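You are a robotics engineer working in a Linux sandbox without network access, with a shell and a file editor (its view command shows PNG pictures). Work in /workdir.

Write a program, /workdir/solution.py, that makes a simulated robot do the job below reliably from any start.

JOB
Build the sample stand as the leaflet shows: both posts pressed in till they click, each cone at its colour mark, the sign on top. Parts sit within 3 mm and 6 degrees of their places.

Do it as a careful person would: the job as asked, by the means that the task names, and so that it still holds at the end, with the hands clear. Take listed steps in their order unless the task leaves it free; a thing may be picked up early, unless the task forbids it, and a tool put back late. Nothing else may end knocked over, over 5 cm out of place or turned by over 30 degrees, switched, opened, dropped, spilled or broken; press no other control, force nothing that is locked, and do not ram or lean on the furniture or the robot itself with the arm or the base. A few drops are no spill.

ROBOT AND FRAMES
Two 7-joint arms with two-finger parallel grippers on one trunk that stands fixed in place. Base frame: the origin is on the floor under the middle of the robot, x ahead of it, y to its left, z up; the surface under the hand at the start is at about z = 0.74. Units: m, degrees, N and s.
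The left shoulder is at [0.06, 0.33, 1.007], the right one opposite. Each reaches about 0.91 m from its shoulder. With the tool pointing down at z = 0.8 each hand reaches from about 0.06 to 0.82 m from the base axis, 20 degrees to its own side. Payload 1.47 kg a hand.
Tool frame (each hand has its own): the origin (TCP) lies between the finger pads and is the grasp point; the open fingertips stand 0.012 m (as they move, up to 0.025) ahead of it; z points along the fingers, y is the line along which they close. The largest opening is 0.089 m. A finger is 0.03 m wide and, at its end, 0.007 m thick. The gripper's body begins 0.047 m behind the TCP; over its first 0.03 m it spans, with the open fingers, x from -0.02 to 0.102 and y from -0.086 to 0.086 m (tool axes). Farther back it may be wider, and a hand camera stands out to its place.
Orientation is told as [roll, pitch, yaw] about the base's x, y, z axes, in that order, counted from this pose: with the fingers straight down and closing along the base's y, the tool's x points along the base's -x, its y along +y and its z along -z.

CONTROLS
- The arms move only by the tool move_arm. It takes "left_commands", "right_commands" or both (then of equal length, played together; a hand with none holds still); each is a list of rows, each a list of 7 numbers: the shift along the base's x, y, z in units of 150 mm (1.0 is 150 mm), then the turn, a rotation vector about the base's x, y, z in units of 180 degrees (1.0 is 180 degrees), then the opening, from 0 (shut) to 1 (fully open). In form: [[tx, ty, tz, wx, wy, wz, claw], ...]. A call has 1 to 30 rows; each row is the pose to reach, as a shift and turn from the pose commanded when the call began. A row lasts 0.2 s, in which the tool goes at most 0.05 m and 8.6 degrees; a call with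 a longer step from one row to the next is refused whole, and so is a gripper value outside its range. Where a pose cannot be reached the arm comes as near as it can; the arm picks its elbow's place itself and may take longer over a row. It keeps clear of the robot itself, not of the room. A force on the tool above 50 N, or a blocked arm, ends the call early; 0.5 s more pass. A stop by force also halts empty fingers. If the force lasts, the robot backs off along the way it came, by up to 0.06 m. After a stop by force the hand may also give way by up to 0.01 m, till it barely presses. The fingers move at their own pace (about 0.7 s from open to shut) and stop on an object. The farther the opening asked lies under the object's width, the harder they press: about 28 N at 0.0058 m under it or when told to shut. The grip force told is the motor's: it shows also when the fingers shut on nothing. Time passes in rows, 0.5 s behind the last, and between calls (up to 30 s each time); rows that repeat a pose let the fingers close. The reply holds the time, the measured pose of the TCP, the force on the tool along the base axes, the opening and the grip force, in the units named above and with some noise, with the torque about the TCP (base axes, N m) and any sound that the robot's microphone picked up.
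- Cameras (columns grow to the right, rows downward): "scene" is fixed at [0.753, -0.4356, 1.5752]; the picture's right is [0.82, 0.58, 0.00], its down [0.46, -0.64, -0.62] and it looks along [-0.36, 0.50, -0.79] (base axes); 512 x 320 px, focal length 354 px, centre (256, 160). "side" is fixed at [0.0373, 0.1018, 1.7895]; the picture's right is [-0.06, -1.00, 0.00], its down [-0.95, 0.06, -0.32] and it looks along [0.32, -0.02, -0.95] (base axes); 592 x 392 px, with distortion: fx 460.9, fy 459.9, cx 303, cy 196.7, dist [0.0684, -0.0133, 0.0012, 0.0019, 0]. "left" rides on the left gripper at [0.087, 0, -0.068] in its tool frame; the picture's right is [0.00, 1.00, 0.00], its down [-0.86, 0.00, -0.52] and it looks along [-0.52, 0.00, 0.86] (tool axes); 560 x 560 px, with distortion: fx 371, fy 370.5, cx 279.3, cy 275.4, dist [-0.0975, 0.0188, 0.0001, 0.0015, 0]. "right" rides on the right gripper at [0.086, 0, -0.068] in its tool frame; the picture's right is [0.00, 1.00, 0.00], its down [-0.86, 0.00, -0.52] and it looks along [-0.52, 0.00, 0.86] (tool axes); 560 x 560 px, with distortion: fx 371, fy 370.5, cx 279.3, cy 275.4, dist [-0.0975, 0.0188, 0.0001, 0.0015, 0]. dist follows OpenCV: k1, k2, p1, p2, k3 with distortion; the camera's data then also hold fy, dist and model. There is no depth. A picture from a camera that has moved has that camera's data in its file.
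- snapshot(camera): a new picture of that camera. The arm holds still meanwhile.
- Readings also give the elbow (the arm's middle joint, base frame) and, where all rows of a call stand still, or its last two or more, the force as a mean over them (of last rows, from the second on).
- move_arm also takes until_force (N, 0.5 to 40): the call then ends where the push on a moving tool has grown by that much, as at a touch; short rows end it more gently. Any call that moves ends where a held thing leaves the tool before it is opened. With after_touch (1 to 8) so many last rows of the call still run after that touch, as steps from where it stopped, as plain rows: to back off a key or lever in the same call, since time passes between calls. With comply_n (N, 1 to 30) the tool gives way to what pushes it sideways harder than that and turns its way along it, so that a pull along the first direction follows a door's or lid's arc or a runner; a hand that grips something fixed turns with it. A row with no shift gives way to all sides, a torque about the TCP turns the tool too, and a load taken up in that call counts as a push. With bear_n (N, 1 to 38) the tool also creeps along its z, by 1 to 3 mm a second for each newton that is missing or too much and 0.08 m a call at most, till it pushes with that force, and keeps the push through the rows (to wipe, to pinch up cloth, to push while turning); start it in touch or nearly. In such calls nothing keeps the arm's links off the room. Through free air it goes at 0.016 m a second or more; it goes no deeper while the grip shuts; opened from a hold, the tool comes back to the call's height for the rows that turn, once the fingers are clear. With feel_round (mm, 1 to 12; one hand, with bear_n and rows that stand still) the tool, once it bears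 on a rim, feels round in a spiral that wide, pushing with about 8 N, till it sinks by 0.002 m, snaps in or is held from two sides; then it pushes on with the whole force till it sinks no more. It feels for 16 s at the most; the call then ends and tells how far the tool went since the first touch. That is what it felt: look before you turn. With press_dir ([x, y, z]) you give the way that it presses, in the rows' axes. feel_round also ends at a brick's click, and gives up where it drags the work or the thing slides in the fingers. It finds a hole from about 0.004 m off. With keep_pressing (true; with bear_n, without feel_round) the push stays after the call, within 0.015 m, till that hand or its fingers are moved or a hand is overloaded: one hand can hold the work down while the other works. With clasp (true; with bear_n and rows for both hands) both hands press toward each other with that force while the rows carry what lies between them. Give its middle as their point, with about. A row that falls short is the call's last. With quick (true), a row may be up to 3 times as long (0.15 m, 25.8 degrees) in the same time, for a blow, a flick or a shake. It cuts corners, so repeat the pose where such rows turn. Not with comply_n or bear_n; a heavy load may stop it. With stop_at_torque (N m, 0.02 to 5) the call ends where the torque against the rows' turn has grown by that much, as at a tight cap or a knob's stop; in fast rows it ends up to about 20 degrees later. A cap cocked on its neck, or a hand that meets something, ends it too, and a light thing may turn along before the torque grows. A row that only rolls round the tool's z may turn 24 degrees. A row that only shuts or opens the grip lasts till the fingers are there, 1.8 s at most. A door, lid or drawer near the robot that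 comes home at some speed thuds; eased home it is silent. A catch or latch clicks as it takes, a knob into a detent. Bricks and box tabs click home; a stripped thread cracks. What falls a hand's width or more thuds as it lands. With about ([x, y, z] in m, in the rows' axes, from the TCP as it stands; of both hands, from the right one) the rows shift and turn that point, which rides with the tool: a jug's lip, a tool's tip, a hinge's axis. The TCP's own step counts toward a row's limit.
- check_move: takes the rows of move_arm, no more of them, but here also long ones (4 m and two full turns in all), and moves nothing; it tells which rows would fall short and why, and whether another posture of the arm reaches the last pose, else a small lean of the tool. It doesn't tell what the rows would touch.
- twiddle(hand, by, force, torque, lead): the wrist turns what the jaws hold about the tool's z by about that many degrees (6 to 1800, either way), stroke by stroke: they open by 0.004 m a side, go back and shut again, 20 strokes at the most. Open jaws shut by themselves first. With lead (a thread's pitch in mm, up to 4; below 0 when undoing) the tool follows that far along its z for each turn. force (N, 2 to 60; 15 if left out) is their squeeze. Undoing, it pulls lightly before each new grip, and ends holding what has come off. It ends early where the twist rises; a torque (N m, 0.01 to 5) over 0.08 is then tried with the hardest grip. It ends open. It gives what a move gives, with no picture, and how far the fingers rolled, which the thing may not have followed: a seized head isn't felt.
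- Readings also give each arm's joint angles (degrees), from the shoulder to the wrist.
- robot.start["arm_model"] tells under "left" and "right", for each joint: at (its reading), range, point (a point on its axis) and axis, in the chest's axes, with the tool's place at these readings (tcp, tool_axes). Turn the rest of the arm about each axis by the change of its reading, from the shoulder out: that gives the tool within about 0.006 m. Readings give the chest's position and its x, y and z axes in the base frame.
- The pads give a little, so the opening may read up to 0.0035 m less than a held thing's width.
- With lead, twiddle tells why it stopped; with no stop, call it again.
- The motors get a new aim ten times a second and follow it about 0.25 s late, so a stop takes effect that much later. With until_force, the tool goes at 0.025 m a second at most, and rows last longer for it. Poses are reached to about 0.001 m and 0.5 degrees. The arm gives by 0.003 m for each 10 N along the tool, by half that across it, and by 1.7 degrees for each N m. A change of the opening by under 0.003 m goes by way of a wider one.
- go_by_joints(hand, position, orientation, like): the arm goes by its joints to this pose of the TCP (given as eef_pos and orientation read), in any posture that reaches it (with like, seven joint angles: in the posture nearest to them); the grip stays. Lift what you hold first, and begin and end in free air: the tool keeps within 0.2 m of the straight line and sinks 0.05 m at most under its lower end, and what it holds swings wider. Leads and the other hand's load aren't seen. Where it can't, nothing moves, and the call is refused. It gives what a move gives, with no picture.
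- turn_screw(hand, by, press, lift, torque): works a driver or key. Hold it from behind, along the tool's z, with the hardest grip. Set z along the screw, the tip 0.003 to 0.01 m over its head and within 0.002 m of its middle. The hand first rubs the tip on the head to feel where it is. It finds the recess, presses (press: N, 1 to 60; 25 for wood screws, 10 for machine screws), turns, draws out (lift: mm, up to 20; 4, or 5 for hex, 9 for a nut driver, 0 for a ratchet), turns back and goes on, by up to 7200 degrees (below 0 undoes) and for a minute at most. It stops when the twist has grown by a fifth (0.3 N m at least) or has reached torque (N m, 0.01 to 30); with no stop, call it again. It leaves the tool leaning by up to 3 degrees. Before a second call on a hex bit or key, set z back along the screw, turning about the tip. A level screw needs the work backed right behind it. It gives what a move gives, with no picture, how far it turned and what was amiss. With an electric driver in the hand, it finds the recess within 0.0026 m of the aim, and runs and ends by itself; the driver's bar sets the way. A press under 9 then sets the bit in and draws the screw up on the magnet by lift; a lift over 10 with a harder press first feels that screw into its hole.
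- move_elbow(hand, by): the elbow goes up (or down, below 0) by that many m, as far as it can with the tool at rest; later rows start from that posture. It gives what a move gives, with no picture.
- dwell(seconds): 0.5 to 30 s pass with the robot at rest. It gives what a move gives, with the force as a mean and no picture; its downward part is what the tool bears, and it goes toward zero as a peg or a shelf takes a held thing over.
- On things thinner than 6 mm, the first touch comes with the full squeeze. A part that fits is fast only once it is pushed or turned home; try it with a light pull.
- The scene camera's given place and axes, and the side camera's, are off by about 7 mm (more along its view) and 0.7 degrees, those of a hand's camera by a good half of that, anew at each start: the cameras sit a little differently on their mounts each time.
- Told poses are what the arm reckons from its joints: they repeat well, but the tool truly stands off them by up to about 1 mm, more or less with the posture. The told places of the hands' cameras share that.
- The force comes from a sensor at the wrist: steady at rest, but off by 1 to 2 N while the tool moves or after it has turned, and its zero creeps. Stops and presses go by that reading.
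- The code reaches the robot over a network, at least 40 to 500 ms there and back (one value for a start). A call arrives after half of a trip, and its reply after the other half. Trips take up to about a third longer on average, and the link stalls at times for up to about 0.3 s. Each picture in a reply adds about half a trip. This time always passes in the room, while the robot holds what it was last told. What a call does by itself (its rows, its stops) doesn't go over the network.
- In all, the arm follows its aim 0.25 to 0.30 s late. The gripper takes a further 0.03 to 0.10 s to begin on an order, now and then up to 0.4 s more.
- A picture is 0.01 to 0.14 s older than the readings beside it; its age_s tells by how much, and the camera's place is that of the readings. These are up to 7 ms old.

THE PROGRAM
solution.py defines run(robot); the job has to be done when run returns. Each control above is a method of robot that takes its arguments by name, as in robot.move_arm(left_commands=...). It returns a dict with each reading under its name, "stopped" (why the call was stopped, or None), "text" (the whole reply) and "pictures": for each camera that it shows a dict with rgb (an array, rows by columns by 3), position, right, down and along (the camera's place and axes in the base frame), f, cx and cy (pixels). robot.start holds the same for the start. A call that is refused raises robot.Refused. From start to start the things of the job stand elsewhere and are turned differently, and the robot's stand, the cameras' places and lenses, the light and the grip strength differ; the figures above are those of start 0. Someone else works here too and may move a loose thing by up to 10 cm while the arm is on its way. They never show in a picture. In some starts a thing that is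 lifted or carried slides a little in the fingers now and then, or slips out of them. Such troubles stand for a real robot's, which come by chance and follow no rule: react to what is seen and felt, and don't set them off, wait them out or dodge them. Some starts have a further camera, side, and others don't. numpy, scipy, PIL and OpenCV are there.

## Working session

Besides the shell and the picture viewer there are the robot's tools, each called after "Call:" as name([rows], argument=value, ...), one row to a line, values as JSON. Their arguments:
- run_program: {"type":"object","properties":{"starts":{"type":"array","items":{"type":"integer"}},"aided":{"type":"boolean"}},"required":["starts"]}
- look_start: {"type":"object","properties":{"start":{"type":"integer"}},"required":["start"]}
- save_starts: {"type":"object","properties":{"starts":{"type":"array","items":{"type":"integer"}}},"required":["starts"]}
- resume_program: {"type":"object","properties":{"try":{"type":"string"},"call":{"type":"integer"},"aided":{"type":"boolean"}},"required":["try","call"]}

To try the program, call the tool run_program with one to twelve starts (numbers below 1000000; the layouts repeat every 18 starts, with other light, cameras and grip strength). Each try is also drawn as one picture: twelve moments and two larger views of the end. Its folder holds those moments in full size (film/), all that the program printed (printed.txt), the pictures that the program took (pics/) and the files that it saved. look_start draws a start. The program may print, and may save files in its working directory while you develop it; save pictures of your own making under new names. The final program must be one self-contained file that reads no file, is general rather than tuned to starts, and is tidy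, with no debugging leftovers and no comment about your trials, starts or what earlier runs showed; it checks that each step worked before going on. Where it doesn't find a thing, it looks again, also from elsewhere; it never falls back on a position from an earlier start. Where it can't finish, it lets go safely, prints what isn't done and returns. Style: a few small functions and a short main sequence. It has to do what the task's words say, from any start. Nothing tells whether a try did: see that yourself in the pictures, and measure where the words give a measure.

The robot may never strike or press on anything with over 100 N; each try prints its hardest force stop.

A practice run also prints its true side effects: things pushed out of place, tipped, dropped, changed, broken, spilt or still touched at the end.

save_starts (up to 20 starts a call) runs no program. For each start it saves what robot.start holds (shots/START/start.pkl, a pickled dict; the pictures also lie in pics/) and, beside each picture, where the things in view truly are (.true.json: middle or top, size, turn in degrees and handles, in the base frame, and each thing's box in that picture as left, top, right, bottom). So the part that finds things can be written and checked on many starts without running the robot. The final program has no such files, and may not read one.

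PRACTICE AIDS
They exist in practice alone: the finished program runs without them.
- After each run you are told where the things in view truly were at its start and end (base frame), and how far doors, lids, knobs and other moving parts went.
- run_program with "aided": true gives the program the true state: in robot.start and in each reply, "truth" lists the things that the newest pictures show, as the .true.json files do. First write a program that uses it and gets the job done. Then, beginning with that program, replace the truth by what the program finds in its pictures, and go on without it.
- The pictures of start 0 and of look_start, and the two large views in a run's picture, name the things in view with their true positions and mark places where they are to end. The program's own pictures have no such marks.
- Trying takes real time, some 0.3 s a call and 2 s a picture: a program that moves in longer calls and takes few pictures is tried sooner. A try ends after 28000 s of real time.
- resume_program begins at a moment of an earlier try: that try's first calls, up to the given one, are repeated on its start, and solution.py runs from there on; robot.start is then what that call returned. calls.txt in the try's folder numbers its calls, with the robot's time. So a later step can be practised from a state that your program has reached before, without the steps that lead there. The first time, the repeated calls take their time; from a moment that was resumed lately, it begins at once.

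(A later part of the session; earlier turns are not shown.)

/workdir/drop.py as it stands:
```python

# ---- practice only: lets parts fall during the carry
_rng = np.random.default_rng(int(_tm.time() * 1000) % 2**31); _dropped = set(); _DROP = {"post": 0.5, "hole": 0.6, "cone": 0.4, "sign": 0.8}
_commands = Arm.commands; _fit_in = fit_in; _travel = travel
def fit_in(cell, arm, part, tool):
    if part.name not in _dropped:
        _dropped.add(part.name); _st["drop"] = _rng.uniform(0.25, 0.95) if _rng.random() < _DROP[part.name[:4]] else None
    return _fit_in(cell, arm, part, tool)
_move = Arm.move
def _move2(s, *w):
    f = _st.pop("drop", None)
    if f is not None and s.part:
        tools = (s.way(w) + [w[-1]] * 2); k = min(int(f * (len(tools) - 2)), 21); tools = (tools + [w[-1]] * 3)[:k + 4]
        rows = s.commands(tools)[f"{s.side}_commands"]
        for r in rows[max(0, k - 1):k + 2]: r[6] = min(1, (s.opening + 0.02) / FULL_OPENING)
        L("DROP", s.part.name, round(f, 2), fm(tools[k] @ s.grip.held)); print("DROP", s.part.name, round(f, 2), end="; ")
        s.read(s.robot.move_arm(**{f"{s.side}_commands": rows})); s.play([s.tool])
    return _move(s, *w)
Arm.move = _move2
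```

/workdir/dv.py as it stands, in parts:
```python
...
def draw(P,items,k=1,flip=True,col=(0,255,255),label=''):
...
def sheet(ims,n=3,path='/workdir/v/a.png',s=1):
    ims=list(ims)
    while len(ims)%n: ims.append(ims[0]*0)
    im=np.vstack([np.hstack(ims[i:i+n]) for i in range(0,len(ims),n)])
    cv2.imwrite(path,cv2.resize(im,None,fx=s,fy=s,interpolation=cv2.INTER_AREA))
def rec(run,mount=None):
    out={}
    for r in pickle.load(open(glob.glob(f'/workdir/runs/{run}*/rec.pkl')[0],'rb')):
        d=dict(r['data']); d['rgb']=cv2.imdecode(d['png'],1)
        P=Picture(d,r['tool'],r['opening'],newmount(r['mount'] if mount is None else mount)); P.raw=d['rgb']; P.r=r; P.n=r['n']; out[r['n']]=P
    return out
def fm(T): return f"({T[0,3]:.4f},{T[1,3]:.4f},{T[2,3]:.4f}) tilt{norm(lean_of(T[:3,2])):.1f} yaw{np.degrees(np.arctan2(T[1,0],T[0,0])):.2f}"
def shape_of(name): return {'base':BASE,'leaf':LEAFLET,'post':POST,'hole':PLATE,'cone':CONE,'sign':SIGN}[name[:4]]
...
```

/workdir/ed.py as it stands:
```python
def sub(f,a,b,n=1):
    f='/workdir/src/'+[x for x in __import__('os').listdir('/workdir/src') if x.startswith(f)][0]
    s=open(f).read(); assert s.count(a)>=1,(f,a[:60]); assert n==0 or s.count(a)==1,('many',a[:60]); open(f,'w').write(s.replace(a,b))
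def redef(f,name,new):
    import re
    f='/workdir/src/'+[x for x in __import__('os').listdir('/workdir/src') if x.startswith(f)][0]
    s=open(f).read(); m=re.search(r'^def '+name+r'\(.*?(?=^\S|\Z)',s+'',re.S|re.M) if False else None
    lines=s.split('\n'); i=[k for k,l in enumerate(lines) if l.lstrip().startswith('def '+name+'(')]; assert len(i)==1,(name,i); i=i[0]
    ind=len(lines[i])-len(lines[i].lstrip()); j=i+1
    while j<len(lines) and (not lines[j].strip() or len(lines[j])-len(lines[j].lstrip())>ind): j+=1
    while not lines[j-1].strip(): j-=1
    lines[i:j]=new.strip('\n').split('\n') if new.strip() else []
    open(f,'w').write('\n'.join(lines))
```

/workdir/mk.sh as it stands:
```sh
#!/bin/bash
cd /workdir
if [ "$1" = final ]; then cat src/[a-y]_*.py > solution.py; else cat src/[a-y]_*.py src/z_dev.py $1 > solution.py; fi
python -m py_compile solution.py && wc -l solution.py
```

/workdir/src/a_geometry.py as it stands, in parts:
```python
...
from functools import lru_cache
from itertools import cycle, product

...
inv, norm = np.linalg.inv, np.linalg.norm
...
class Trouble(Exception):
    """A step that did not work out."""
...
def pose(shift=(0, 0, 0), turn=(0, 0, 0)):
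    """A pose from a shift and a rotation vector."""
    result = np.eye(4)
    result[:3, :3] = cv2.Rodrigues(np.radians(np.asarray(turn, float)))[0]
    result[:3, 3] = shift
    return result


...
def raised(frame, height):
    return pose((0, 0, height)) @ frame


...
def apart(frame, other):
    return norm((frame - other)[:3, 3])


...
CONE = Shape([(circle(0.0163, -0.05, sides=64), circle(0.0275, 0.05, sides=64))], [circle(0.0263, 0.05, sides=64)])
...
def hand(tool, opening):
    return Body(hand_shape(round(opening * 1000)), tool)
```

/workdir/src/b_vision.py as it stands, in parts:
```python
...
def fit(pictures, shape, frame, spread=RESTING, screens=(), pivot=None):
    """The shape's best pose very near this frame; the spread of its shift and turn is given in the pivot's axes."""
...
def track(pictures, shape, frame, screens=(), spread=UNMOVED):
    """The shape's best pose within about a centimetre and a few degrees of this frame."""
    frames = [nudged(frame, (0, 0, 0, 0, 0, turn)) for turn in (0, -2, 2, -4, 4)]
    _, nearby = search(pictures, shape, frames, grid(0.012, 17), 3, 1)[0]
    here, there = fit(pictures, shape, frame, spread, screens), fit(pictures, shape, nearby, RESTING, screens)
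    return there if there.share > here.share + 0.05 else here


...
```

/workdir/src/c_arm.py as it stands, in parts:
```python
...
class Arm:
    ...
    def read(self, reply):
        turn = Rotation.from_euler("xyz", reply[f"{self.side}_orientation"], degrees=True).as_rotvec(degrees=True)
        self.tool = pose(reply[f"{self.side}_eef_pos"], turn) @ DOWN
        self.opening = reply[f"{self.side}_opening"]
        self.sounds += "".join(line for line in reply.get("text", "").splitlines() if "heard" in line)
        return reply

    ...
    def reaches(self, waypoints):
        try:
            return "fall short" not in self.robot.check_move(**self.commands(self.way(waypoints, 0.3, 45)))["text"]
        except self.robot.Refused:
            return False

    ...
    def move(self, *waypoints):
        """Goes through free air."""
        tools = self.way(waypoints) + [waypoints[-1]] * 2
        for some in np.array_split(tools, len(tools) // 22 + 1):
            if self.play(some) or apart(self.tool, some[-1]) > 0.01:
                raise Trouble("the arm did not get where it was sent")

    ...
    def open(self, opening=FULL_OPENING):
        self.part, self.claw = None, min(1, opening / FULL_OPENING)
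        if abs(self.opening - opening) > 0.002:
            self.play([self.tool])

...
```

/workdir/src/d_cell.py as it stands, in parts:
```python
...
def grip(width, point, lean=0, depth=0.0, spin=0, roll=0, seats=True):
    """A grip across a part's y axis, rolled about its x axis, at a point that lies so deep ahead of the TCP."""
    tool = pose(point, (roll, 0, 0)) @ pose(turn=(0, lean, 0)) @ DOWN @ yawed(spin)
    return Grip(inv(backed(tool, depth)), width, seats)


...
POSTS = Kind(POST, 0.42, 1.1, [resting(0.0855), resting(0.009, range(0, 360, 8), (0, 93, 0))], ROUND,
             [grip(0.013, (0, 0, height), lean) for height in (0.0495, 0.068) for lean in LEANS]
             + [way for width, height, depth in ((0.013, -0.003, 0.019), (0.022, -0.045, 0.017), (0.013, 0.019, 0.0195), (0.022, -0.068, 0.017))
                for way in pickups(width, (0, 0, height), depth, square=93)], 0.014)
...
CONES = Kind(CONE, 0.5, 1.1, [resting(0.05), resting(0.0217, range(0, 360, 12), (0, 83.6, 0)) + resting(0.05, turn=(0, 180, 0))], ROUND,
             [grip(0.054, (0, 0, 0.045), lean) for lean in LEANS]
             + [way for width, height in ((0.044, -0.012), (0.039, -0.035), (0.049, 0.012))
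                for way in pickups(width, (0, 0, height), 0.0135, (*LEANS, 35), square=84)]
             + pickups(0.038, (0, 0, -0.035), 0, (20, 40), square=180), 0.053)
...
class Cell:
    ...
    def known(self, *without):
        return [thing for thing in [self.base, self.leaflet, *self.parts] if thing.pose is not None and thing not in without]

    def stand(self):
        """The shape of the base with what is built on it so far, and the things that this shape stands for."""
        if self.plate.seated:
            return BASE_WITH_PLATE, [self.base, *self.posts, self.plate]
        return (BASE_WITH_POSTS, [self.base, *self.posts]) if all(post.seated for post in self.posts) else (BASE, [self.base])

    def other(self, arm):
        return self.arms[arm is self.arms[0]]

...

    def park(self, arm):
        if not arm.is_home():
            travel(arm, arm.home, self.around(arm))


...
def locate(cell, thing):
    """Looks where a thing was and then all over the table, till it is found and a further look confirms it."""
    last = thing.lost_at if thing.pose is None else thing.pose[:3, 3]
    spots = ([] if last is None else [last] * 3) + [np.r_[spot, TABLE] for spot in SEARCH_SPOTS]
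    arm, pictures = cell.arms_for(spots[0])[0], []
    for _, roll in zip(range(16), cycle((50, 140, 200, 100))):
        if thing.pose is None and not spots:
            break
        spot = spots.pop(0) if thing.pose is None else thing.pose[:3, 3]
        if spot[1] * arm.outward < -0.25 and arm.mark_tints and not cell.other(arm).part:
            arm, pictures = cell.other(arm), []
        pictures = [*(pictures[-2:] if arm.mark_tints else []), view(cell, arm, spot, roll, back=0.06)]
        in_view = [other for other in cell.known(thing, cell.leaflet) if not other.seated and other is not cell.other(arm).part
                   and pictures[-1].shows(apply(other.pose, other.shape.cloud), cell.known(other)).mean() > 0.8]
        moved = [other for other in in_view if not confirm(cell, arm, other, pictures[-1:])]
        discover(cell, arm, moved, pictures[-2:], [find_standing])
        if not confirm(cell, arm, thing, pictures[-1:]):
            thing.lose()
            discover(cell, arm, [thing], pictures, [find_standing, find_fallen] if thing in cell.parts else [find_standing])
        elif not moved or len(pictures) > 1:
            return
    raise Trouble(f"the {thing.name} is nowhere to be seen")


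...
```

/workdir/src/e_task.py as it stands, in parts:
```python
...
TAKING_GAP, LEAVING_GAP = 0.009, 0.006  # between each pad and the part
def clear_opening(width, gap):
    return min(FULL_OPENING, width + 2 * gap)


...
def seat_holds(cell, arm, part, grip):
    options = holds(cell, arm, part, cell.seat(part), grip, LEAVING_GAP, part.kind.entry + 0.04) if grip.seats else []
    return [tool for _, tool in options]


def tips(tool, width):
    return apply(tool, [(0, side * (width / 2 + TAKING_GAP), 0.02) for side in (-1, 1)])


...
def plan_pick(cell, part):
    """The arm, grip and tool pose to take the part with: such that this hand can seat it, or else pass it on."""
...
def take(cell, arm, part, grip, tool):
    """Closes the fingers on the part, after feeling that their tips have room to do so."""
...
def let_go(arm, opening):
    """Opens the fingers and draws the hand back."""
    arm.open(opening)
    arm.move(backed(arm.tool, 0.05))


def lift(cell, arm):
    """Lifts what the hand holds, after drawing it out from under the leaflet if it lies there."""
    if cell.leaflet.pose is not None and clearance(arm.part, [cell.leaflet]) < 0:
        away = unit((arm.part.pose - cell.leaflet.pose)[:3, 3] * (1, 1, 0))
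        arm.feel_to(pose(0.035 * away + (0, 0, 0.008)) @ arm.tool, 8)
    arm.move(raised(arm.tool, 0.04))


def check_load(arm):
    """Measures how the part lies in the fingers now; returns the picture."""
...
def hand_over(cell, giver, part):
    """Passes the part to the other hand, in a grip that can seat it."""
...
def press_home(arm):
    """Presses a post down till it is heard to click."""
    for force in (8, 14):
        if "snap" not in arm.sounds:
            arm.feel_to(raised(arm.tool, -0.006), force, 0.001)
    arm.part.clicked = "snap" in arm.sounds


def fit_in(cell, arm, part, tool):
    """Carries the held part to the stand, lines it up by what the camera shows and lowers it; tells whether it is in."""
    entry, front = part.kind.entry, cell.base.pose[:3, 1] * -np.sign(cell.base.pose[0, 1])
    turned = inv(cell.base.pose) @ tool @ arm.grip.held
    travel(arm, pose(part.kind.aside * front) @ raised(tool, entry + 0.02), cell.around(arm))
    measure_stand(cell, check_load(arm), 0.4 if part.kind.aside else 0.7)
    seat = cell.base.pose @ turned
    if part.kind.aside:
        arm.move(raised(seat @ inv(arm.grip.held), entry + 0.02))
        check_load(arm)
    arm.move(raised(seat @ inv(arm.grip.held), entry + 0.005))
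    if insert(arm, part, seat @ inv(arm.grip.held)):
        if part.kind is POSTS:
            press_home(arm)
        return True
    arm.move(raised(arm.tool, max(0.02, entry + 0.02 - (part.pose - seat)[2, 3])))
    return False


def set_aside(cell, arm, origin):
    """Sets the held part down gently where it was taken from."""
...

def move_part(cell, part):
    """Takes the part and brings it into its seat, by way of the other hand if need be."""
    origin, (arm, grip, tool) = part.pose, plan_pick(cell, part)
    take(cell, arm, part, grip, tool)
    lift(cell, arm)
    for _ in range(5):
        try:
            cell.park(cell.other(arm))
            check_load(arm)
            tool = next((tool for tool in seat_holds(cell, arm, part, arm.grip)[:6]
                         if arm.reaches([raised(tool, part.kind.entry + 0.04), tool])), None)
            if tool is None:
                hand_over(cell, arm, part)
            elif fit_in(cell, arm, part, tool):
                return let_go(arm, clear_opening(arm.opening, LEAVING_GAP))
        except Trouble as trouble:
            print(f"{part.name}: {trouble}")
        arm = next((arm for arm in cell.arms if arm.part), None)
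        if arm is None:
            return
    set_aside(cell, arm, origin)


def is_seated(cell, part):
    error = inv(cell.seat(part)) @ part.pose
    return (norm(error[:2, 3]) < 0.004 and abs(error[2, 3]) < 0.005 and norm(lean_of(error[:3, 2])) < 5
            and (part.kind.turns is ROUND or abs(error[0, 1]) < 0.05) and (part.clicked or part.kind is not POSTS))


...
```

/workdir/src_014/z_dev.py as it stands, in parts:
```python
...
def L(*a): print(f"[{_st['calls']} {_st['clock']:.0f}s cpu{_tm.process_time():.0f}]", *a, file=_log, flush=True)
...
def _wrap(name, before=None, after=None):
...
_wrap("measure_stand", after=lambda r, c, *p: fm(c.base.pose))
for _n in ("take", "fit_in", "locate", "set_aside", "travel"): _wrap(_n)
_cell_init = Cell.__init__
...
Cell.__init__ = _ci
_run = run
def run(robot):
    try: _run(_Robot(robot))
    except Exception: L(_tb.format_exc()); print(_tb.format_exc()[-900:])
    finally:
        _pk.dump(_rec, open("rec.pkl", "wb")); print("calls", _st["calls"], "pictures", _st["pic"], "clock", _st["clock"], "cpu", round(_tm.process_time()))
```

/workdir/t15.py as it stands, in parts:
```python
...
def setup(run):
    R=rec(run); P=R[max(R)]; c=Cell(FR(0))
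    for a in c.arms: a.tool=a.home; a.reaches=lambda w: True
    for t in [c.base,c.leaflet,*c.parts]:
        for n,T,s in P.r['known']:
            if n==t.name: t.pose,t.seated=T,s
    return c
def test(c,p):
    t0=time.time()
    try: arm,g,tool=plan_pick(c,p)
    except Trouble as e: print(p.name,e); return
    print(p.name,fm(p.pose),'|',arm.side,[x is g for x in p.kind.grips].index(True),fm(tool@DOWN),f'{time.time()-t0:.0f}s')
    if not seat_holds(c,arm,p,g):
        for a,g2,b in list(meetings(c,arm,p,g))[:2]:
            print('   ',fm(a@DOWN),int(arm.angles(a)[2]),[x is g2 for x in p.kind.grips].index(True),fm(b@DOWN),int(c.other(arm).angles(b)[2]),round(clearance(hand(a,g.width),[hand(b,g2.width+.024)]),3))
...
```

```bash
cd /workdir && cat > e4.py <<'EOF'
from ed import *
sub('d','''till it is found and a further look confirms it."""''','''till a further look confirms it; returns that picture."""''')
sub('d','''        elif not moved or len(pictures) > 1:
            return
''','''        elif not moved or len(pictures) > 1:
            return pictures[-1]
''')
redef('e','move_part','''
def deliver(cell, arm, part):
    """One try to seat the held part, or else to pass it to the other hand."""
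    cell.park(cell.other(arm))
    check_load(arm)
    for tool in seat_holds(cell, arm, part, arm.grip)[:6]:
        if arm.reaches([raised(tool, part.kind.entry + 0.04), tool]):
            return fit_in(cell, arm, part, tool)
    hand_over(cell, arm, part)


def move_part(cell, part):
    """Takes the part and brings it into its seat; what cannot be seated is set down again."""
    origin, (arm, grip, tool) = part.pose, plan_pick(cell, part)
    take(cell, arm, part, grip, tool)
    try:
        lift(cell, arm)
        for _ in range(5):
            for arm in cell.holders():
                attempt(part, deliver, cell, arm, part)
    finally:
        for arm in cell.holders():
            set_aside(cell, arm, origin)


def attempt(part, step, *arguments):
    try:
        step(*arguments)
    except Trouble as trouble:
        print(f"{part.name}: {trouble}")
''')
sub('d','''    def park(self, arm):''','''    def holders(self):
        return [arm for arm in self.arms if arm.part]

    def park(self, arm):''')
sub('e','''lines it up by what the camera shows and lowers it; tells whether it is in."""''','''lines it up by what the camera shows, lowers it and lets go."""''')
sub('e','''    if insert(arm, part, seat @ inv(arm.grip.held)):
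        if part.kind is POSTS:
            press_home(arm)
        return True
    arm.move(raised(arm.tool, max(0.02, entry + 0.02 - (part.pose - seat)[2, 3])))
    return False''','''    if not insert(arm, part, seat @ inv(arm.grip.held)):
        arm.move(raised(arm.tool, max(0.02, entry + 0.02 - (part.pose - seat)[2, 3])))
        raise Trouble("it caught on its way in")
    if part.kind is POSTS:
        press_home(arm)
    let_go(arm, clear_opening(arm.opening, LEAVING_GAP))''')
redef('e','mount','''
def is_centred(cell, cone, picture, tolerance):
    """Whether a cone stands in the middle of its hole, measured against the stand in the same picture."""
    shape, members = cell.stand()
    seat = track([picture], shape, cell.base.pose, cell.known(*members)).pose @ cone.seat
    level = raised(cone.pose, (seat - cone.pose)[2, 3])
    return apart(fit([picture], CONE, level, (0.003, 0.003, 0.0007, 2, 2, 1), cell.known(cone)).pose, seat) < tolerance


def mount(cell, part):
    """Works on a part till a look at it shows it in its seat."""
    for tries in count():
        picture = locate(cell, part)
        if is_seated(cell, part) and (part.kind is not CONES or is_centred(cell, part, picture, 0.002 + tries * 0.0005)):
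            part.seated = True
            return
        if tries == 9:
            raise Trouble(f"the {part.name} could not be put in its place")
        if tries:
            attempt(part, locate, cell, cell.base)
        attempt(part, move_part, cell, part)
''')
sub('a','import cycle, product','import count, cycle, product')
sub('e','''    except Trouble as trouble:
        print(f"Stopped''','''    except Exception as trouble:
        print(f"Stopped''')
sub('z','''for _n in ("take",''','''_wrap("is_centred", after=lambda r, *a: f"{r}")
for _n in ("take",''')
sub('z','''_run = run
''','''_run = run
_survey, _mnt = survey, mount
def _tbw(f):
    def g(*a):
        try: return f(*a)
        except Trouble: raise
        except Exception: L(_tb.format_exc()); print(_tb.format_exc()[-900:]); raise
    return g
survey, mount = _tbw(survey), _tbw(mount)
''')
s=open('drop.py').read()
s=s.replace("_rng = np.random.default_rng(int(_tm.time() * 1000) % 2**31);","import os as _os\n_rng = np.random.default_rng(list(_os.urandom(8)));").replace("uniform(0.25, 0.95)","uniform(0.2, 1.0)")
s+='''_insert = insert; _missed = set()
def insert(arm, part, goal):
    if part.name not in _missed and part.kind is not CONES and _rng.random() < 0.4:
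        a = _rng.uniform(0, 6.3); d = 0.0024 * np.array([np.cos(a), np.sin(a), 0]); L("MISS", d); print("MISS", part.name, end="; ")
        arm.move(pose(d) @ arm.tool)
    _missed.add(part.name)
    return _insert(arm, part, goal)
'''
open('drop.py','w').write(s)
EOF
python e4.py && grep -n "count" src/*.py | grep -v "^src/z" | cut -c1-130; ./mk.sh drop.py; cat > t43.py <<'EOF'
from t15 import *
c=setup('014_start12'); test(c,c.sign)
for d in (0.085,0.075,0.065):
    c.sign.pose[0,3]=c.base.pose[0,3]-d; test(c,c.sign)
c.sign.pose[0,3]=c.base.pose[0,3]+0.08; test(c,c.sign)
c=setup('014_start13'); p=c.posts[1]
for k in range(4):
    test(c,p); a,g,t=plan_pick(c,p); p.blocked.append(tips(t,g.width))
p=c.cones[0]; p.pose=pose((0.45,-0.25,0.802),(0,180,0)); test(c,p)
p=c.plate; p.pose=pose((0.40,-0.03,0.781),(0,0,90))@pose(turn=(70,0,0)); test(c,p)
EOF
python t43.py
```

```text
src/a_geometry.py:9:from itertools import count, cycle, product
src/a_geometry.py:83:def grid(reach, count, axes=np.eye(3)[:2]):
src/a_geometry.py:84:    return np.array(list(product(np.linspace(-reach, reach, count), repeat=len(axes)))) @ axes
src/a_geometry.py:111:            count = len(rings[0])
src/a_geometry.py:115:            faces = [np.tile(-up, (count, 1)), *sides, np.tile(up, (count, 1))]
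src/a_geometry.py:117:                lines += zip(ring, np.roll(ring, -1, 0), faces[k], faces[k + 1], [k in (0, len(sides))] * co
src/a_geometry.py:119:                lines += zip(low, high, side, np.roll(side, 1, 0), [count == 4] * count)
src/a_geometry.py:126:            count = max(1, round(norm(b - a) / spacing))
src/a_geometry.py:127:            samples += [(a + (b - a) * (k + 0.5) / count, b - a, *faces) for k in range(count)]
src/a_geometry.py:149:    def edges(self, eye, count):
src/a_geometry.py:153:        shown = shown[::max(1, len(shown) // count)]
src/b_vision.py:49:    def outline(self, shape, frame, count=400):
src/b_vision.py:52:        shown = shape.edges(inv(seen)[:3, 3], count)
src/c_arm.py:57:            count = int(max(norm(change[:3]) / step, (norm(change[3:6]) + abs(change[6])) / turn)) + 1
src/c_arm.py:58:            tools += [pose(at[:3], at[3:6]) @ yawed(at[6]) @ DOWN for at in np.linspace(first, last, count + 1)[1:
src/d_cell.py:98:        """The free arms, the nearer first; one that is out already counts as a little nearer."""
src/e_task.py:261:    for tries in count():
1265 solution.py
sign (0.3412,-0.1026,0.7785) tilt0.0 yaw88.70 | right 0 (0.3421,-0.0647,0.7955) tilt0.0 yaw-91.30 0s
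sign (0.3496,-0.1026,0.7785) tilt0.0 yaw88.70 | right 7 (0.3466,-0.2336,0.7823) tilt40.0 yaw-91.30 0s
    (0.3143,0.0433,0.9070) tilt30.0 yaw-115.00 192 2 (0.3857,0.1967,0.8930) tilt30.0 yaw-115.00 248 0.03
sign (0.3596,-0.1026,0.7785) tilt0.0 yaw88.70 | right 7 (0.3566,-0.2336,0.7823) tilt40.0 yaw-91.30 0s
    (0.3143,0.0433,0.9070) tilt30.0 yaw-115.00 192 2 (0.3857,0.1967,0.8930) tilt30.0 yaw-115.00 248 0.03
sign no grip takes it to its place
sign (0.5146,-0.1026,0.7785) tilt0.0 yaw88.70 | right 7 (0.5116,-0.2336,0.7823) tilt40.0 yaw-91.30 0s
    (0.3143,0.0433,0.9070) tilt30.0 yaw-115.00 192 2 (0.3857,0.1967,0.8930) tilt30.0 yaw-115.00 248 0.03
post 2 (0.4788,0.1876,0.7631) tilt93.1 yaw-69.65 | left 7 (0.4798,0.1848,0.7823) tilt0.1 yaw110.46 1s
    (0.4638,0.0296,0.8821) tilt46.5 yaw-115.00 261 3 (0.4362,-0.0296,0.9179) tilt46.5 yaw65.00 40 0.03
    (0.4638,0.0296,0.8821) tilt46.5 yaw-115.00 261 3 (0.4362,-0.0296,0.9179) tilt46.5 yaw-115.00 220 0.03
post 2 (0.4788,0.1876,0.7631) tilt93.1 yaw-69.65 | left 19 (0.4721,0.2054,0.7816) tilt0.1 yaw110.46 1s
    (0.4605,0.0225,0.8898) tilt46.5 yaw-115.00 261 3 (0.4395,-0.0225,0.9102) tilt46.5 yaw65.00 39 0.009
    (0.4605,0.0225,0.8898) tilt46.5 yaw-115.00 261 3 (0.4395,-0.0225,0.9102) tilt46.5 yaw-115.00 219 0.009
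post 2 (0.4788,0.1876,0.7631) tilt93.1 yaw-69.65 | left 13 (0.4945,0.1456,0.7825) tilt0.1 yaw110.46 1s
    (0.4671,0.0367,0.8733) tilt46.5 yaw-115.00 260 0 (0.4329,-0.0367,0.9267) tilt46.5 yaw65.00 41 0.03
    (0.4671,0.0367,0.8733) tilt46.5 yaw-115.00 260 0 (0.4329,-0.0367,0.9267) tilt46.5 yaw-115.00 221 0.03
post 2 (0.4788,0.1876,0.7631) tilt93.1 yaw-69.65 | left 25 (0.5066,0.1255,0.7832) tilt15.0 yaw109.68 1s
    (0.4500,0.1688,0.8654) tilt46.5 yaw-90.00 267 0 (0.4500,0.0712,0.9346) tilt46.5 yaw90.00 60 0.03
    (0.4500,0.1688,0.8654) tilt46.5 yaw-90.00 267 0 (0.4500,0.0712,0.9346) tilt46.5 yaw-90.00 240 0.03
cone 1 (0.4500,-0.2500,0.8020) tilt0.0 yaw180.00 | right 27 (0.4495,-0.2518,0.8422) tilt20.0 yaw-105.00 1s
    (0.4500,0.0779,0.9735) tilt80.0 yaw90.00 67 0 (0.4500,0.1621,0.9865) tilt80.0 yaw90.00 79 0.03
    (0.4500,0.0779,0.9735) tilt80.0 yaw90.00 67 0 (0.4500,0.1621,0.9865) tilt80.0 yaw-90.00 259 0.03
hole plate (0.4000,-0.0300,0.7810) tilt70.0 yaw90.00 | right 25 (0.3911,0.0010,0.8054) tilt20.0 yaw-90.00 0s
    (0.4079,0.0056,0.9057) tilt45.0 yaw-25.00 302 12 (0.4921,-0.0056,0.8943) tilt45.0 yaw155.00 174 0.03
    (0.4066,0.0027,0.9025) tilt45.0 yaw-25.00 302 13 (0.4934,-0.0027,0.8975) tilt45.0 yaw155.00 173 0.03
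```

```bash
cd /workdir && python - <<'EOF'
from ed import *
sub('a','import count, cycle, product','import cycle, product')
redef('e','mount','''
def mount(cell, part, most_tries=9):
    """Works on a part till a look at it shows it in its seat."""
    for tries in range(most_tries + 1):
        picture = locate(cell, part)
        if is_seated(cell, part) and (part.kind is not CONES or is_centred(cell, part, picture, 0.002 + tries * 0.0005)):
            part.seated = True
            return
        if 0 < tries < most_tries:
            attempt(part, locate, cell, cell.base)
        if tries < most_tries:
            attempt(part, move_part, cell, part)
    raise Trouble(f"the {part.name} could not be put in its place")
''')
EOF
./mk.sh drop.py
```

```text
1265 solution.py
```

Call:
run_program(starts=[18,19,20,21,22,23,24,25])

```text
start 18: the program ran to its end; ended at 399 s after 187 calls; force stops 0; side effects: none; picture: runs/017_start18/film.png
truly, at the start (base frame, m): white hole plate middle [0.29, 0.26, 0.768], turned -90.0 degrees; red sample cone middle [0.444, -0.27, 0.761], turned -160.0 degrees; cream sample cone middle [0.415, -0.102, 0.802], turned 120.0 degrees; green sample cone middle [0.599, -0.086, 0.79], turned -110.0 degrees; header sign middle [0.279, -0.019, 0.778], turned 71.0 degrees; wooden post middle [0.405, 0.31, 0.835], turned -90.0 degrees; wooden post middle [0.495, 0.31, 0.835], turned -90.0 degrees; slate stand base middle [0.435, 0.12, 0.762], turned -90.0 degrees; sample kit board middle [0.405, 0.12, 0.754], turned -90.0 degrees; stand leaflet middle [0.724, 0.243, 0.873], turned -85.0 degrees; blue tape gun middle [0.399, 0.729, 0.769], turned 10.0 degrees
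truly, at the end (base frame, m): white hole plate middle [0.29, 0.26, 0.768], turned -90.0 degrees; red sample cone middle [0.444, -0.27, 0.761], turned -160.0 degrees; cream sample cone middle [0.415, -0.102, 0.802], turned 120.0 degrees; green sample cone middle [0.599, -0.086, 0.79], turned -110.0 degrees; header sign middle [0.279, -0.019, 0.778], turned 71.0 degrees; wooden post middle [0.49, 0.234, 0.762], turned 40.0 degrees; wooden post middle [0.435, 0.012, 0.84], turned -131.0 degrees; blue tape gun middle [0.399, 0.729, 0.769], turned 10.0 degrees
DROP post 2 0.59; post 2: it slipped out of the fingers
post 2: the fingers met something on their way
post 2: the fingers met something on their way
post 2: the fingers met something on their way
post 2: the fingers met something on their way
post 2: the fingers met something on their way
post 2: the fingers met something on their way
post 2: the fingers met something on their way
post 2: the fingers met something on their way
Stopped: the post 2 could not be put in its place. Not in place: post 2, hole plate, cone 1, cone 2, cone 3, sign
calls 187 pictures 59 clock 399.3 cpu 61

start 19: the program ran to its end; ended at 617 s after 280 calls; force stops 0; side effects: none; picture: runs/017_start19/film.png
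truly, at the start (base frame, m): white hole plate middle [0.29, 0.11, 0.768], turned -90.0 degrees; red sample cone middle [0.469, -0.361, 0.79], turned -24.0 degrees; cream sample cone middle [0.406, -0.26, 0.802], turned 36.0 degrees; green sample cone middle [0.557, -0.242, 0.802], turned -5.0 degrees; header sign middle [0.29, -0.18, 0.778], turned -90.0 degrees; wooden post middle [0.405, 0.16, 0.835], turned -90.0 degrees; wooden post middle [0.495, 0.16, 0.835], turned -90.0 degrees; slate stand base middle [0.435, -0.03, 0.762], turned -90.0 degrees; sample kit board middle [0.405, -0.03, 0.754], turned -90.0 degrees
truly, at the end (base frame, m): white hole plate middle [0.434, -0.028, 0.821], turned -90.0 degrees; red sample cone middle [0.403, -0.182, 0.775], turned -99.0 degrees; cream sample cone middle [0.406, -0.26, 0.802], turned 36.0 degrees; green sample cone middle [0.557, -0.242, 0.802], turned -5.0 degrees; header sign middle [0.29, -0.18, 0.778], turned -90.0 degrees; wooden post middle [0.435, 0.079, 0.84], turned -52.0 degrees; wooden post middle [0.435, -0.137, 0.84], turned -130.0 degrees; blue tape gun middle [0.399, 0.579, 0.769], turned 10.0 degrees
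MISS post 1; DROP post 2 0.78; post 2: it slipped out of the fingers
MISS post 2; DROP hole plate 0.56; hole plate: it slipped out of the fingers
hole plate: the fingers did not close on it
hole plate: the fingers met something on their way
MISS hole plate; DROP cone 1 0.45; cone 1: it slipped out of the fingers
cone 1: no grip takes it to its place
cone 1: no grip takes it to its place
cone 1: no grip takes it to its place
cone 1: no grip takes it to its place
cone 1: no grip takes it to its place
cone 1: no grip takes it to its place
cone 1: no grip takes it to its place
cone 1: no grip takes it to its place
Stopped: the cone 1 could not be put in its place. Not in place: cone 1, cone 2, cone 3, sign
calls 280 pictures 85 clock 617.1 cpu 168

start 20: the program ran to its end; ended at 819 s after 382 calls; force stops 0; side effects: none; picture: runs/017_start20/film.png
truly, at the start (base frame, m): white hole plate middle [0.39, 0.26, 0.768], turned -90.0 degrees; red sample cone middle [0.54, -0.242, 0.79], turned 45.0 degrees; cream sample cone middle [0.468, -0.141, 0.802], turned -38.0 degrees; green sample cone middle [0.588, -0.12, 0.802], turned -153.0 degrees; header sign middle [0.39, -0.03, 0.778], turned -90.0 degrees; wooden post middle [0.505, 0.31, 0.835], turned -90.0 degrees; wooden post middle [0.595, 0.31, 0.835], turned -90.0 degrees; slate stand base middle [0.535, 0.12, 0.762], turned -90.0 degrees; sample kit board middle [0.505, 0.12, 0.754], turned -90.0 degrees
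truly, at the end (base frame, m): white hole plate middle [0.535, 0.12, 0.821], turned -90.0 degrees; red sample cone middle [0.534, 0.181, 0.822], turned -65.0 degrees; cream sample cone middle [0.535, 0.122, 0.822], turned -13.0 degrees; green sample cone middle [0.535, 0.059, 0.822], turned -170.0 degrees; header sign middle [0.536, 0.121, 0.933], turned -90.0 degrees; wooden post middle [0.535, 0.228, 0.84], turned -103.0 degrees; wooden post middle [0.535, 0.012, 0.84], turned 178.0 degrees
DROP post 1 0.3; post 1: it slipped out of the fingers
MISS post 1; DROP post 2 0.21; post 2: it slipped out of the fingers
MISS post 2; DROP hole plate 0.76; hole plate: it slipped out of the fingers
cone 1: it is no longer where it was
DROP cone 2 0.97; cone 2: it slipped out of the fingers
DROP sign 0.47; sign: it slipped out of the fingers
The stand is built.
calls 382 pictures 106 clock 819.2 cpu 113

start 21: the program ran to its end; ended at 623 s after 322 calls; force stops 0; side effects: none; picture: runs/017_start21/film.png
truly, at the start (base frame, m): white hole plate middle [0.29, 0.21, 0.768], turned -90.0 degrees; red sample cone middle [0.473, -0.148, 0.802], turned 12.0 degrees; cream sample cone middle [0.385, -0.12, 0.802], turned -90.0 degrees; green sample cone middle [0.649, -0.121, 0.761], turned 93.0 degrees; header sign middle [0.309, -0.096, 0.778], turned 100.0 degrees; wooden post middle [0.405, 0.26, 0.835], turned -90.0 degrees; wooden post middle [0.495, 0.26, 0.835], turned -90.0 degrees; slate stand base middle [0.435, 0.07, 0.762], turned -90.0 degrees; sample kit board middle [0.405, 0.07, 0.754], turned -90.0 degrees; stand leaflet middle [0.74, 0.156, 0.873], turned -86.0 degrees; blue tape gun middle [0.399, 0.679, 0.769], turned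 10.0 degrees
truly, at the end (base frame, m): white hole plate middle [0.435, 0.069, 0.821], turned -90.0 degrees; red sample cone middle [0.435, 0.131, 0.822], turned 149.0 degrees; cream sample cone middle [0.436, 0.069, 0.822], turned -83.0 degrees; green sample cone middle [0.435, 0.009, 0.822], turned -47.0 degrees; header sign middle [0.435, 0.07, 0.933], turned 90.0 degrees; wooden post middle [0.435, 0.178, 0.84], turned -111.0 degrees; wooden post middle [0.435, -0.038, 0.84], turned 172.0 degrees; blue tape gun middle [0.399, 0.679, 0.769], turned 10.0 degrees
DROP post 1 0.45; post 1: it slipped out of the fingers
DROP post 2 0.47; post 2: it slipped out of the fingers
MISS hole plate; DROP sign 0.38; sign: it slipped out of the fingers
The stand is built.
calls 322 pictures 87 clock 622.7 cpu 92

start 22: the program ran to its end; ended at 796 s after 324 calls; force stops 0; side effects: none; picture: runs/017_start22/film.png
truly, at the start (base frame, m): white hole plate middle [0.29, 0.21, 0.768], turned -90.0 degrees; red sample cone middle [0.445, -0.195, 0.802], turned -90.0 degrees; cream sample cone middle [0.385, -0.12, 0.802], turned -90.0 degrees; green sample cone middle [0.522, -0.162, 0.802], turned 94.0 degrees; header sign middle [0.29, -0.08, 0.778], turned -90.0 degrees; wooden post middle [0.405, 0.26, 0.835], turned -90.0 degrees; wooden post middle [0.495, 0.26, 0.835], turned -90.0 degrees; slate stand base middle [0.435, 0.07, 0.762], turned -90.0 degrees; sample kit board middle [0.405, 0.07, 0.754], turned -90.0 degrees; stand leaflet middle [0.717, 0.137, 0.873], turned -95.0 degrees; blue tape gun middle [0.399, 0.679, 0.769], turned 10.0 degrees
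truly, at the end (base frame, m): white hole plate middle [0.435, 0.069, 0.821], turned -90.0 degrees; red sample cone middle [0.436, 0.131, 0.822], turned -175.0 degrees; cream sample cone middle [0.433, 0.071, 0.822], turned -77.0 degrees; green sample cone middle [0.434, 0.008, 0.822], turned 85.0 degrees; header sign middle [0.435, 0.071, 0.933], turned -90.0 degrees; wooden post middle [0.435, 0.178, 0.84], turned -30.0 degrees; wooden post middle [0.434, -0.038, 0.84], turned -130.0 degrees; blue tape gun middle [0.399, 0.679, 0.769], turned 10.0 degrees
DROP post 1 1.0; post 1: it slipped out of the fingers
MISS post 1; DROP post 2 0.56; post 2: it slipped out of the fingers
DROP hole plate 0.42; hole plate: it slipped out of the fingers
The stand is built.
calls 324 pictures 88 clock 796.1 cpu 139

start 23: the program ran to its end; ended at 650 s after 334 calls; force stops 0; side effects: none; picture: runs/017_start23/film.png
truly, at the start (base frame, m): white hole plate middle [0.29, 0.11, 0.768], turned -90.0 degrees; red sample cone middle [0.463, -0.254, 0.802], turned 32.0 degrees; cream sample cone middle [0.385, -0.22, 0.802], turned -90.0 degrees; green sample cone middle [0.553, -0.233, 0.802], turned -75.0 degrees; header sign middle [0.29, -0.18, 0.778], turned -90.0 degrees; wooden post middle [0.405, 0.16, 0.835], turned -90.0 degrees; wooden post middle [0.495, 0.16, 0.835], turned -90.0 degrees; slate stand base middle [0.435, -0.03, 0.762], turned -90.0 degrees; sample kit board middle [0.405, -0.03, 0.754], turned -90.0 degrees; stand leaflet middle [0.741, -0.051, 0.873], turned -92.0 degrees
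truly, at the end (base frame, m): white hole plate middle [0.436, -0.029, 0.821], turned -90.0 degrees; red sample cone middle [0.436, 0.031, 0.822], turned -151.0 degrees; cream sample cone middle [0.436, -0.03, 0.822], turned -75.0 degrees; green sample cone middle [0.436, -0.091, 0.822], turned -103.0 degrees; header sign middle [0.436, -0.029, 0.933], turned -90.0 degrees; wooden post middle [0.435, 0.078, 0.84], turned -109.0 degrees; wooden post middle [0.435, -0.138, 0.84], turned -124.0 degrees; blue tape gun middle [0.399, 0.579, 0.769], turned 10.0 degrees; address label middle [0.58, 0.715, 0.815], turned -90.0 degrees
DROP hole plate 0.33; hole plate: it slipped out of the fingers
DROP cone 1 0.65; cone 1: it slipped out of the fingers
DROP cone 3 0.58; cone 3: it slipped out of the fingers
DROP sign 0.44; sign: it slipped out of the fingers
MISS sign; The stand is built.
calls 334 pictures 90 clock 649.5 cpu 68

start 24: the program ran to its end; ended at 658 s after 297 calls; force stops 0; side effects: none; picture: runs/017_start24/film.png
truly, at the start (base frame, m): white hole plate middle [0.39, 0.16, 0.768], turned -90.0 degrees; red sample cone middle [0.531, -0.316, 0.79], turned 110.0 degrees; cream sample cone middle [0.434, -0.21, 0.802], turned 88.0 degrees; green sample cone middle [0.629, -0.12, 0.802], turned 51.0 degrees; header sign middle [0.353, -0.12, 0.778], turned -102.0 degrees; wooden post middle [0.505, 0.21, 0.835], turned -90.0 degrees; wooden post middle [0.595, 0.21, 0.835], turned -90.0 degrees; slate stand base middle [0.535, 0.02, 0.762], turned -90.0 degrees; sample kit board middle [0.505, 0.02, 0.754], turned -90.0 degrees
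truly, at the end (base frame, m): white hole plate middle [0.535, 0.019, 0.821], turned -90.0 degrees; red sample cone middle [0.536, 0.082, 0.822], turned -58.0 degrees; cream sample cone middle [0.535, 0.021, 0.822], turned 100.0 degrees; green sample cone middle [0.536, -0.042, 0.822], turned 24.0 degrees; header sign middle [0.535, 0.02, 0.933], turned -90.0 degrees; wooden post middle [0.535, 0.128, 0.84], turned -104.0 degrees; wooden post middle [0.535, -0.088, 0.84], turned -178.0 degrees; blue tape gun middle [0.499, 0.629, 0.769], turned 10.0 degrees
DROP post 1 0.44; post 1: it slipped out of the fingers
MISS post 1; MISS hole plate; DROP cone 2 0.25; cone 2: it slipped out of the fingers
The stand is built.
calls 297 pictures 76 clock 658.0 cpu 82

start 25: the program ran to its end; ended at 413 s after 169 calls; force stops 0; side effects: none; picture: runs/017_start25/film.png
truly, at the start (base frame, m): white hole plate middle [0.29, 0.16, 0.768], turned -90.0 degrees; red sample cone middle [0.474, -0.329, 0.79], turned -110.0 degrees; cream sample cone middle [0.44, -0.175, 0.802], turned -56.0 degrees; green sample cone middle [0.545, -0.209, 0.802], turned -55.0 degrees; header sign middle [0.29, -0.13, 0.778], turned -90.0 degrees; wooden post middle [0.405, 0.21, 0.835], turned -90.0 degrees; wooden post middle [0.495, 0.21, 0.835], turned -90.0 degrees; slate stand base middle [0.435, 0.02, 0.762], turned -90.0 degrees; sample kit board middle [0.405, 0.02, 0.754], turned -90.0 degrees; stand leaflet middle [0.774, 0.029, 0.873], turned -90.0 degrees; blue tape gun middle [0.399, 0.629, 0.769], turned 10.0 degrees
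truly, at the end (base frame, m): white hole plate middle [0.29, 0.16, 0.768], turned -90.0 degrees; red sample cone middle [0.474, -0.329, 0.79], turned -110.0 degrees; cream sample cone middle [0.44, -0.175, 0.802], turned -56.0 degrees; green sample cone middle [0.545, -0.209, 0.802], turned -55.0 degrees; header sign middle [0.29, -0.13, 0.778], turned -90.0 degrees; wooden post middle [0.405, 0.21, 0.835], turned -90.0 degrees; wooden post middle [0.431, -0.093, 0.78], turned 79.0 degrees; blue tape gun middle [0.399, 0.629, 0.769], turned 10.0 degrees
DROP post 1 0.75; post 1: it slipped out of the fingers
post 1: it is no longer where it was
post 1: it is no longer where it was
post 1: it is no longer where it was
post 1: it is no longer where it was
post 1: it is no longer where it was
post 1: it is no longer where it was
post 1: it is no longer where it was
post 1: it is no longer where it was
Stopped: the post 1 could not be put in its place. Not in place: post 1, post 2, hole plate, cone 1, cone 2, cone 3, sign
calls 169 pictures 60 clock 412.6 cpu 96
```

```bash
cd /workdir && for r in 18 19 25; do echo "== $r"; grep -h "plan_pick ->\|picture\|TROUBLE\|DROP\|uf4\|until_force" runs/017_start$r/log.txt | tac | sed '/DROP/q' | tac | grep -v "w 0.0[0-9]*$" | awk '/picture/{p=$NF; next} {print "pic" p, $0}' | sed 's/ [0-9]*s cpu[0-9]*\]/]/' | cut -c1-135 | head -22; done; grep -h "track -> POST" runs/017_start25/log.txt | tail -32 | cut -c1-120 | head -16
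```

```text
== 18
pic [72] DROP post 2 0.59 (0.4252,0.2554,0.8743) tilt0.1 yaw1.4
pic [74] travel TROUBLE it slipped out of the fingers
pic [74] fit_in TROUBLE it slipped out of the fingers
pic28 [85] plan_pick -> left grip 24 (0.4623,0.2962,0.7824) tilt0.0 yaw114.1
pic29 [90]   l 15 {'until_force': 4} [0.4623, 0.2974, 0.792] [0.0, 0.1, 114.2] F [0.2, 0.0, 0.0] w 0.0399 stopped in row 14 (left hand)
pic30 [92] take TROUBLE the fingers met something on their way
pic32 [98] plan_pick -> left grip 14 (0.4681,0.2822,0.7859) tilt20.0 yaw114.1
pic33 [103]   l 15 {'until_force': 4} [0.4673, 0.2857, 0.7954] [-0.2, 20.0, 114.0] F [-0.6, -0.5, 1.6] w 0.0396 stopped in row 14 (left
pic34 [105] take TROUBLE the fingers met something on their way
pic36 [111] plan_pick -> left grip 24 (0.4623,0.2961,0.7828) tilt0.0 yaw114.1
pic37 [116]   l 15 {'until_force': 4} [0.4618, 0.297, 0.7919] [-0.2, -0.1, 114.1] F [-0.2, 0.0, 0.0] w 0.0396 stopped in row 14 (left h
pic38 [118] take TROUBLE the fingers met something on their way
pic40 [124] plan_pick -> left grip 14 (0.4683,0.2819,0.7859) tilt20.0 yaw114.1
pic41 [129]   l 15 {'until_force': 4} [0.4669, 0.286, 0.7958] [-0.1, 19.9, 114.3] F [-0.1, -0.3, 1.2] w 0.0396 stopped in row 14 (left 
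pic42 [131] take TROUBLE the fingers met something on their way
pic44 [137] plan_pick -> left grip 24 (0.4619,0.2959,0.7827) tilt0.1 yaw114.1
pic45 [142]   l 15 {'until_force': 4} [0.4629, 0.2979, 0.7917] [-0.1, -0.1, 113.8] F [-0.2, -0.2, 0.6] w 0.0396 stopped in row 14 (left
pic46 [144] take TROUBLE the fingers met something on their way
pic48 [150] plan_pick -> left grip 14 (0.4686,0.2820,0.7858) tilt20.1 yaw114.0
pic49 [155]   l 15 {'until_force': 4} [0.4667, 0.2863, 0.7956] [0.0, 20.0, 114.1] F [-0.3, 0.2, 1.6] w 0.0396 stopped in row 14 (left h
pic50 [157] take TROUBLE the fingers met something on their way
pic52 [163] plan_pick -> left grip 24 (0.4625,0.2962,0.7827) tilt0.1 yaw114.1
== 19
pic [236] DROP cone 1 0.45 (0.4547,-0.2005,0.9944) tilt0.0 yaw-68.2
pic [238] travel TROUBLE it slipped out of the fingers
pic [238] fit_in TROUBLE it slipped out of the fingers
pic70 [249] plan_pick TROUBLE no grip takes it to its place
pic72 [253] plan_pick TROUBLE no grip takes it to its place
pic74 [257] plan_pick TROUBLE no grip takes it to its place
pic76 [261] plan_pick TROUBLE no grip takes it to its place
pic78 [265] plan_pick TROUBLE no grip takes it to its place
pic80 [269] plan_pick TROUBLE no grip takes it to its place
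pic82 [273] plan_pick TROUBLE no grip takes it to its place
pic84 [277] plan_pick TROUBLE no grip takes it to its place
pic85 [279] mount TROUBLE the cone 1 could not be put in its place
== 25
pic [48] DROP post 1 0.75 (0.4417,-0.0549,0.8735) tilt0.0 yaw-39.9
pic [50] travel TROUBLE it slipped out of the fingers
pic [50] fit_in TROUBLE it slipped out of the fingers
pic22 [60] plan_pick -> left grip 0 (0.4367,-0.0909,0.8889) tilt0.0 yaw56.0
pic23 [64] take TROUBLE it is no longer where it was
pic27 [74] plan_pick -> left grip 0 (0.4368,-0.0922,0.8888) tilt0.0 yaw58.1
pic28 [78] take TROUBLE it is no longer where it was
pic32 [88] plan_pick -> left grip 0 (0.4367,-0.0929,0.8885) tilt0.0 yaw58.0
pic33 [92] take TROUBLE it is no longer where it was
pic37 [102] plan_pick -> left grip 0 (0.4365,-0.0931,0.8887) tilt0.0 yaw58.0
pic38 [106] take TROUBLE it is no longer where it was
pic42 [116] plan_pick -> left grip 0 (0.4366,-0.0923,0.8883) tilt0.0 yaw49.0
pic43 [120] take TROUBLE it is no longer where it was
pic47 [130] plan_pick -> left grip 0 (0.4367,-0.0925,0.8888) tilt0.0 yaw58.0
pic48 [134] take TROUBLE it is no longer where it was
pic52 [144] plan_pick -> left grip 0 (0.4367,-0.0930,0.8887) tilt0.0 yaw45.0
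pic53 [148] take TROUBLE it is no longer where it was
pic57 [158] plan_pick -> left grip 0 (0.4365,-0.0930,0.8884) tilt0.0 yaw45.0
pic58 [162] take TROUBLE it is no longer where it was
pic60 [167] mount TROUBLE the post 1 could not be put in its place
[113 278s cpu62] track -> POST (0.4361,-0.0929,0.8387) tilt0.0 yaw-86.0 share 0.09 views 0.9
[113 278s cpu62] track -> POST (0.4046,0.2098,0.8359) tilt0.0 yaw-1.7 share 0.78 views 1.0
[115 283s cpu62] track -> POST (0.4375,-0.0920,0.8388) tilt0.0 yaw-86.0 share 0.13 views 1.0
[115 283s cpu62] track -> POST (0.4053,0.2096,0.8357) tilt0.0 yaw-1.7 share 0.68 views 1.0
[119 294s cpu68] track -> POST (0.4297,-0.0793,0.8385) tilt0.6 yaw-82.0 share 0.18 views 0.8
[123 300s cpu68] track -> POST (0.4356,-0.0953,0.8387) tilt0.0 yaw-86.0 share 0.13 views 0.9
[125 305s cpu69] track -> POST (0.4052,0.2099,0.8358) tilt0.0 yaw-1.7 share 0.64 views 1.0
[125 305s cpu69] track -> POST (0.4367,-0.0925,0.8393) tilt0.4 yaw-92.0 share 0.44 views 1.0
[127 310s cpu69] track -> POST (0.4287,-0.1038,0.8397) tilt0.7 yaw-92.0 share 0.17 views 1.0
[127 310s cpu69] track -> POST (0.4050,0.2100,0.8359) tilt0.0 yaw-1.7 share 0.77 views 1.0
[129 315s cpu70] track -> POST (0.4378,-0.0926,0.8392) tilt0.0 yaw-92.0 share 0.17 views 1.0
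[129 315s cpu70] track -> POST (0.4052,0.2100,0.8358) tilt0.0 yaw-1.7 share 0.64 views 1.0
[133 326s cpu76] track -> POST (0.4254,-0.0795,0.8390) tilt1.2 yaw-88.0 share 0.29 views 0.7
[137 333s cpu76] track -> POST (0.4357,-0.0953,0.8392) tilt0.0 yaw-92.0 share 0.14 views 0.9
[139 338s cpu76] track -> POST (0.4051,0.2096,0.8356) tilt0.0 yaw-1.7 share 0.59 views 1.0
[139 338s cpu77] track -> POST (0.4367,-0.0930,0.8392) tilt0.5 yaw-90.0 share 0.44 views 1.0
```

```bash
cd /workdir && cat > t44.py <<'EOF'
from dv import *
ims=[]
for run,name,ns in (('017_start18','post 2',(28,29)),('017_start19','cone 1',(69,70)),('017_start25','post 1',(21,22))):
    R=rec(run)
    for n in ns:
        P=R[n]; T=[T for m in range(n,n+4) for a,T,s in R[m].r['known'] if a==name][0]
        ims.append(draw(P,[(shape_of(name),T)],1,label=f'{run} {n}')); print(run,n,fm(T),T[:3,2].round(2))
sheet([ims[i] for i in (0,2,4,1,3,5)],3,s=0.85)
EOF
python t44.py
```

```text
017_start18 28 (0.4894,0.2344,0.7619) tilt93.0 yaw114.85 [ 0.41 -0.91 -0.05]
017_start18 29 (0.4900,0.2342,0.7619) tilt93.0 yaw114.89 [ 0.41 -0.91 -0.05]
017_start19 69 (0.4020,-0.1820,0.7748) tilt83.0 yaw165.11 [-0.96  0.26  0.12]
017_start19 70 (0.4018,-0.1814,0.7748) tilt83.0 yaw165.09 [-0.96  0.26  0.12]
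017_start25 21 (0.4367,-0.0909,0.8394) tilt0.0 yaw-93.96 [-0.  0.  1.]
017_start25 22 (0.4367,-0.0909,0.8394) tilt0.0 yaw-93.96 [-0.  0.  1.]
```

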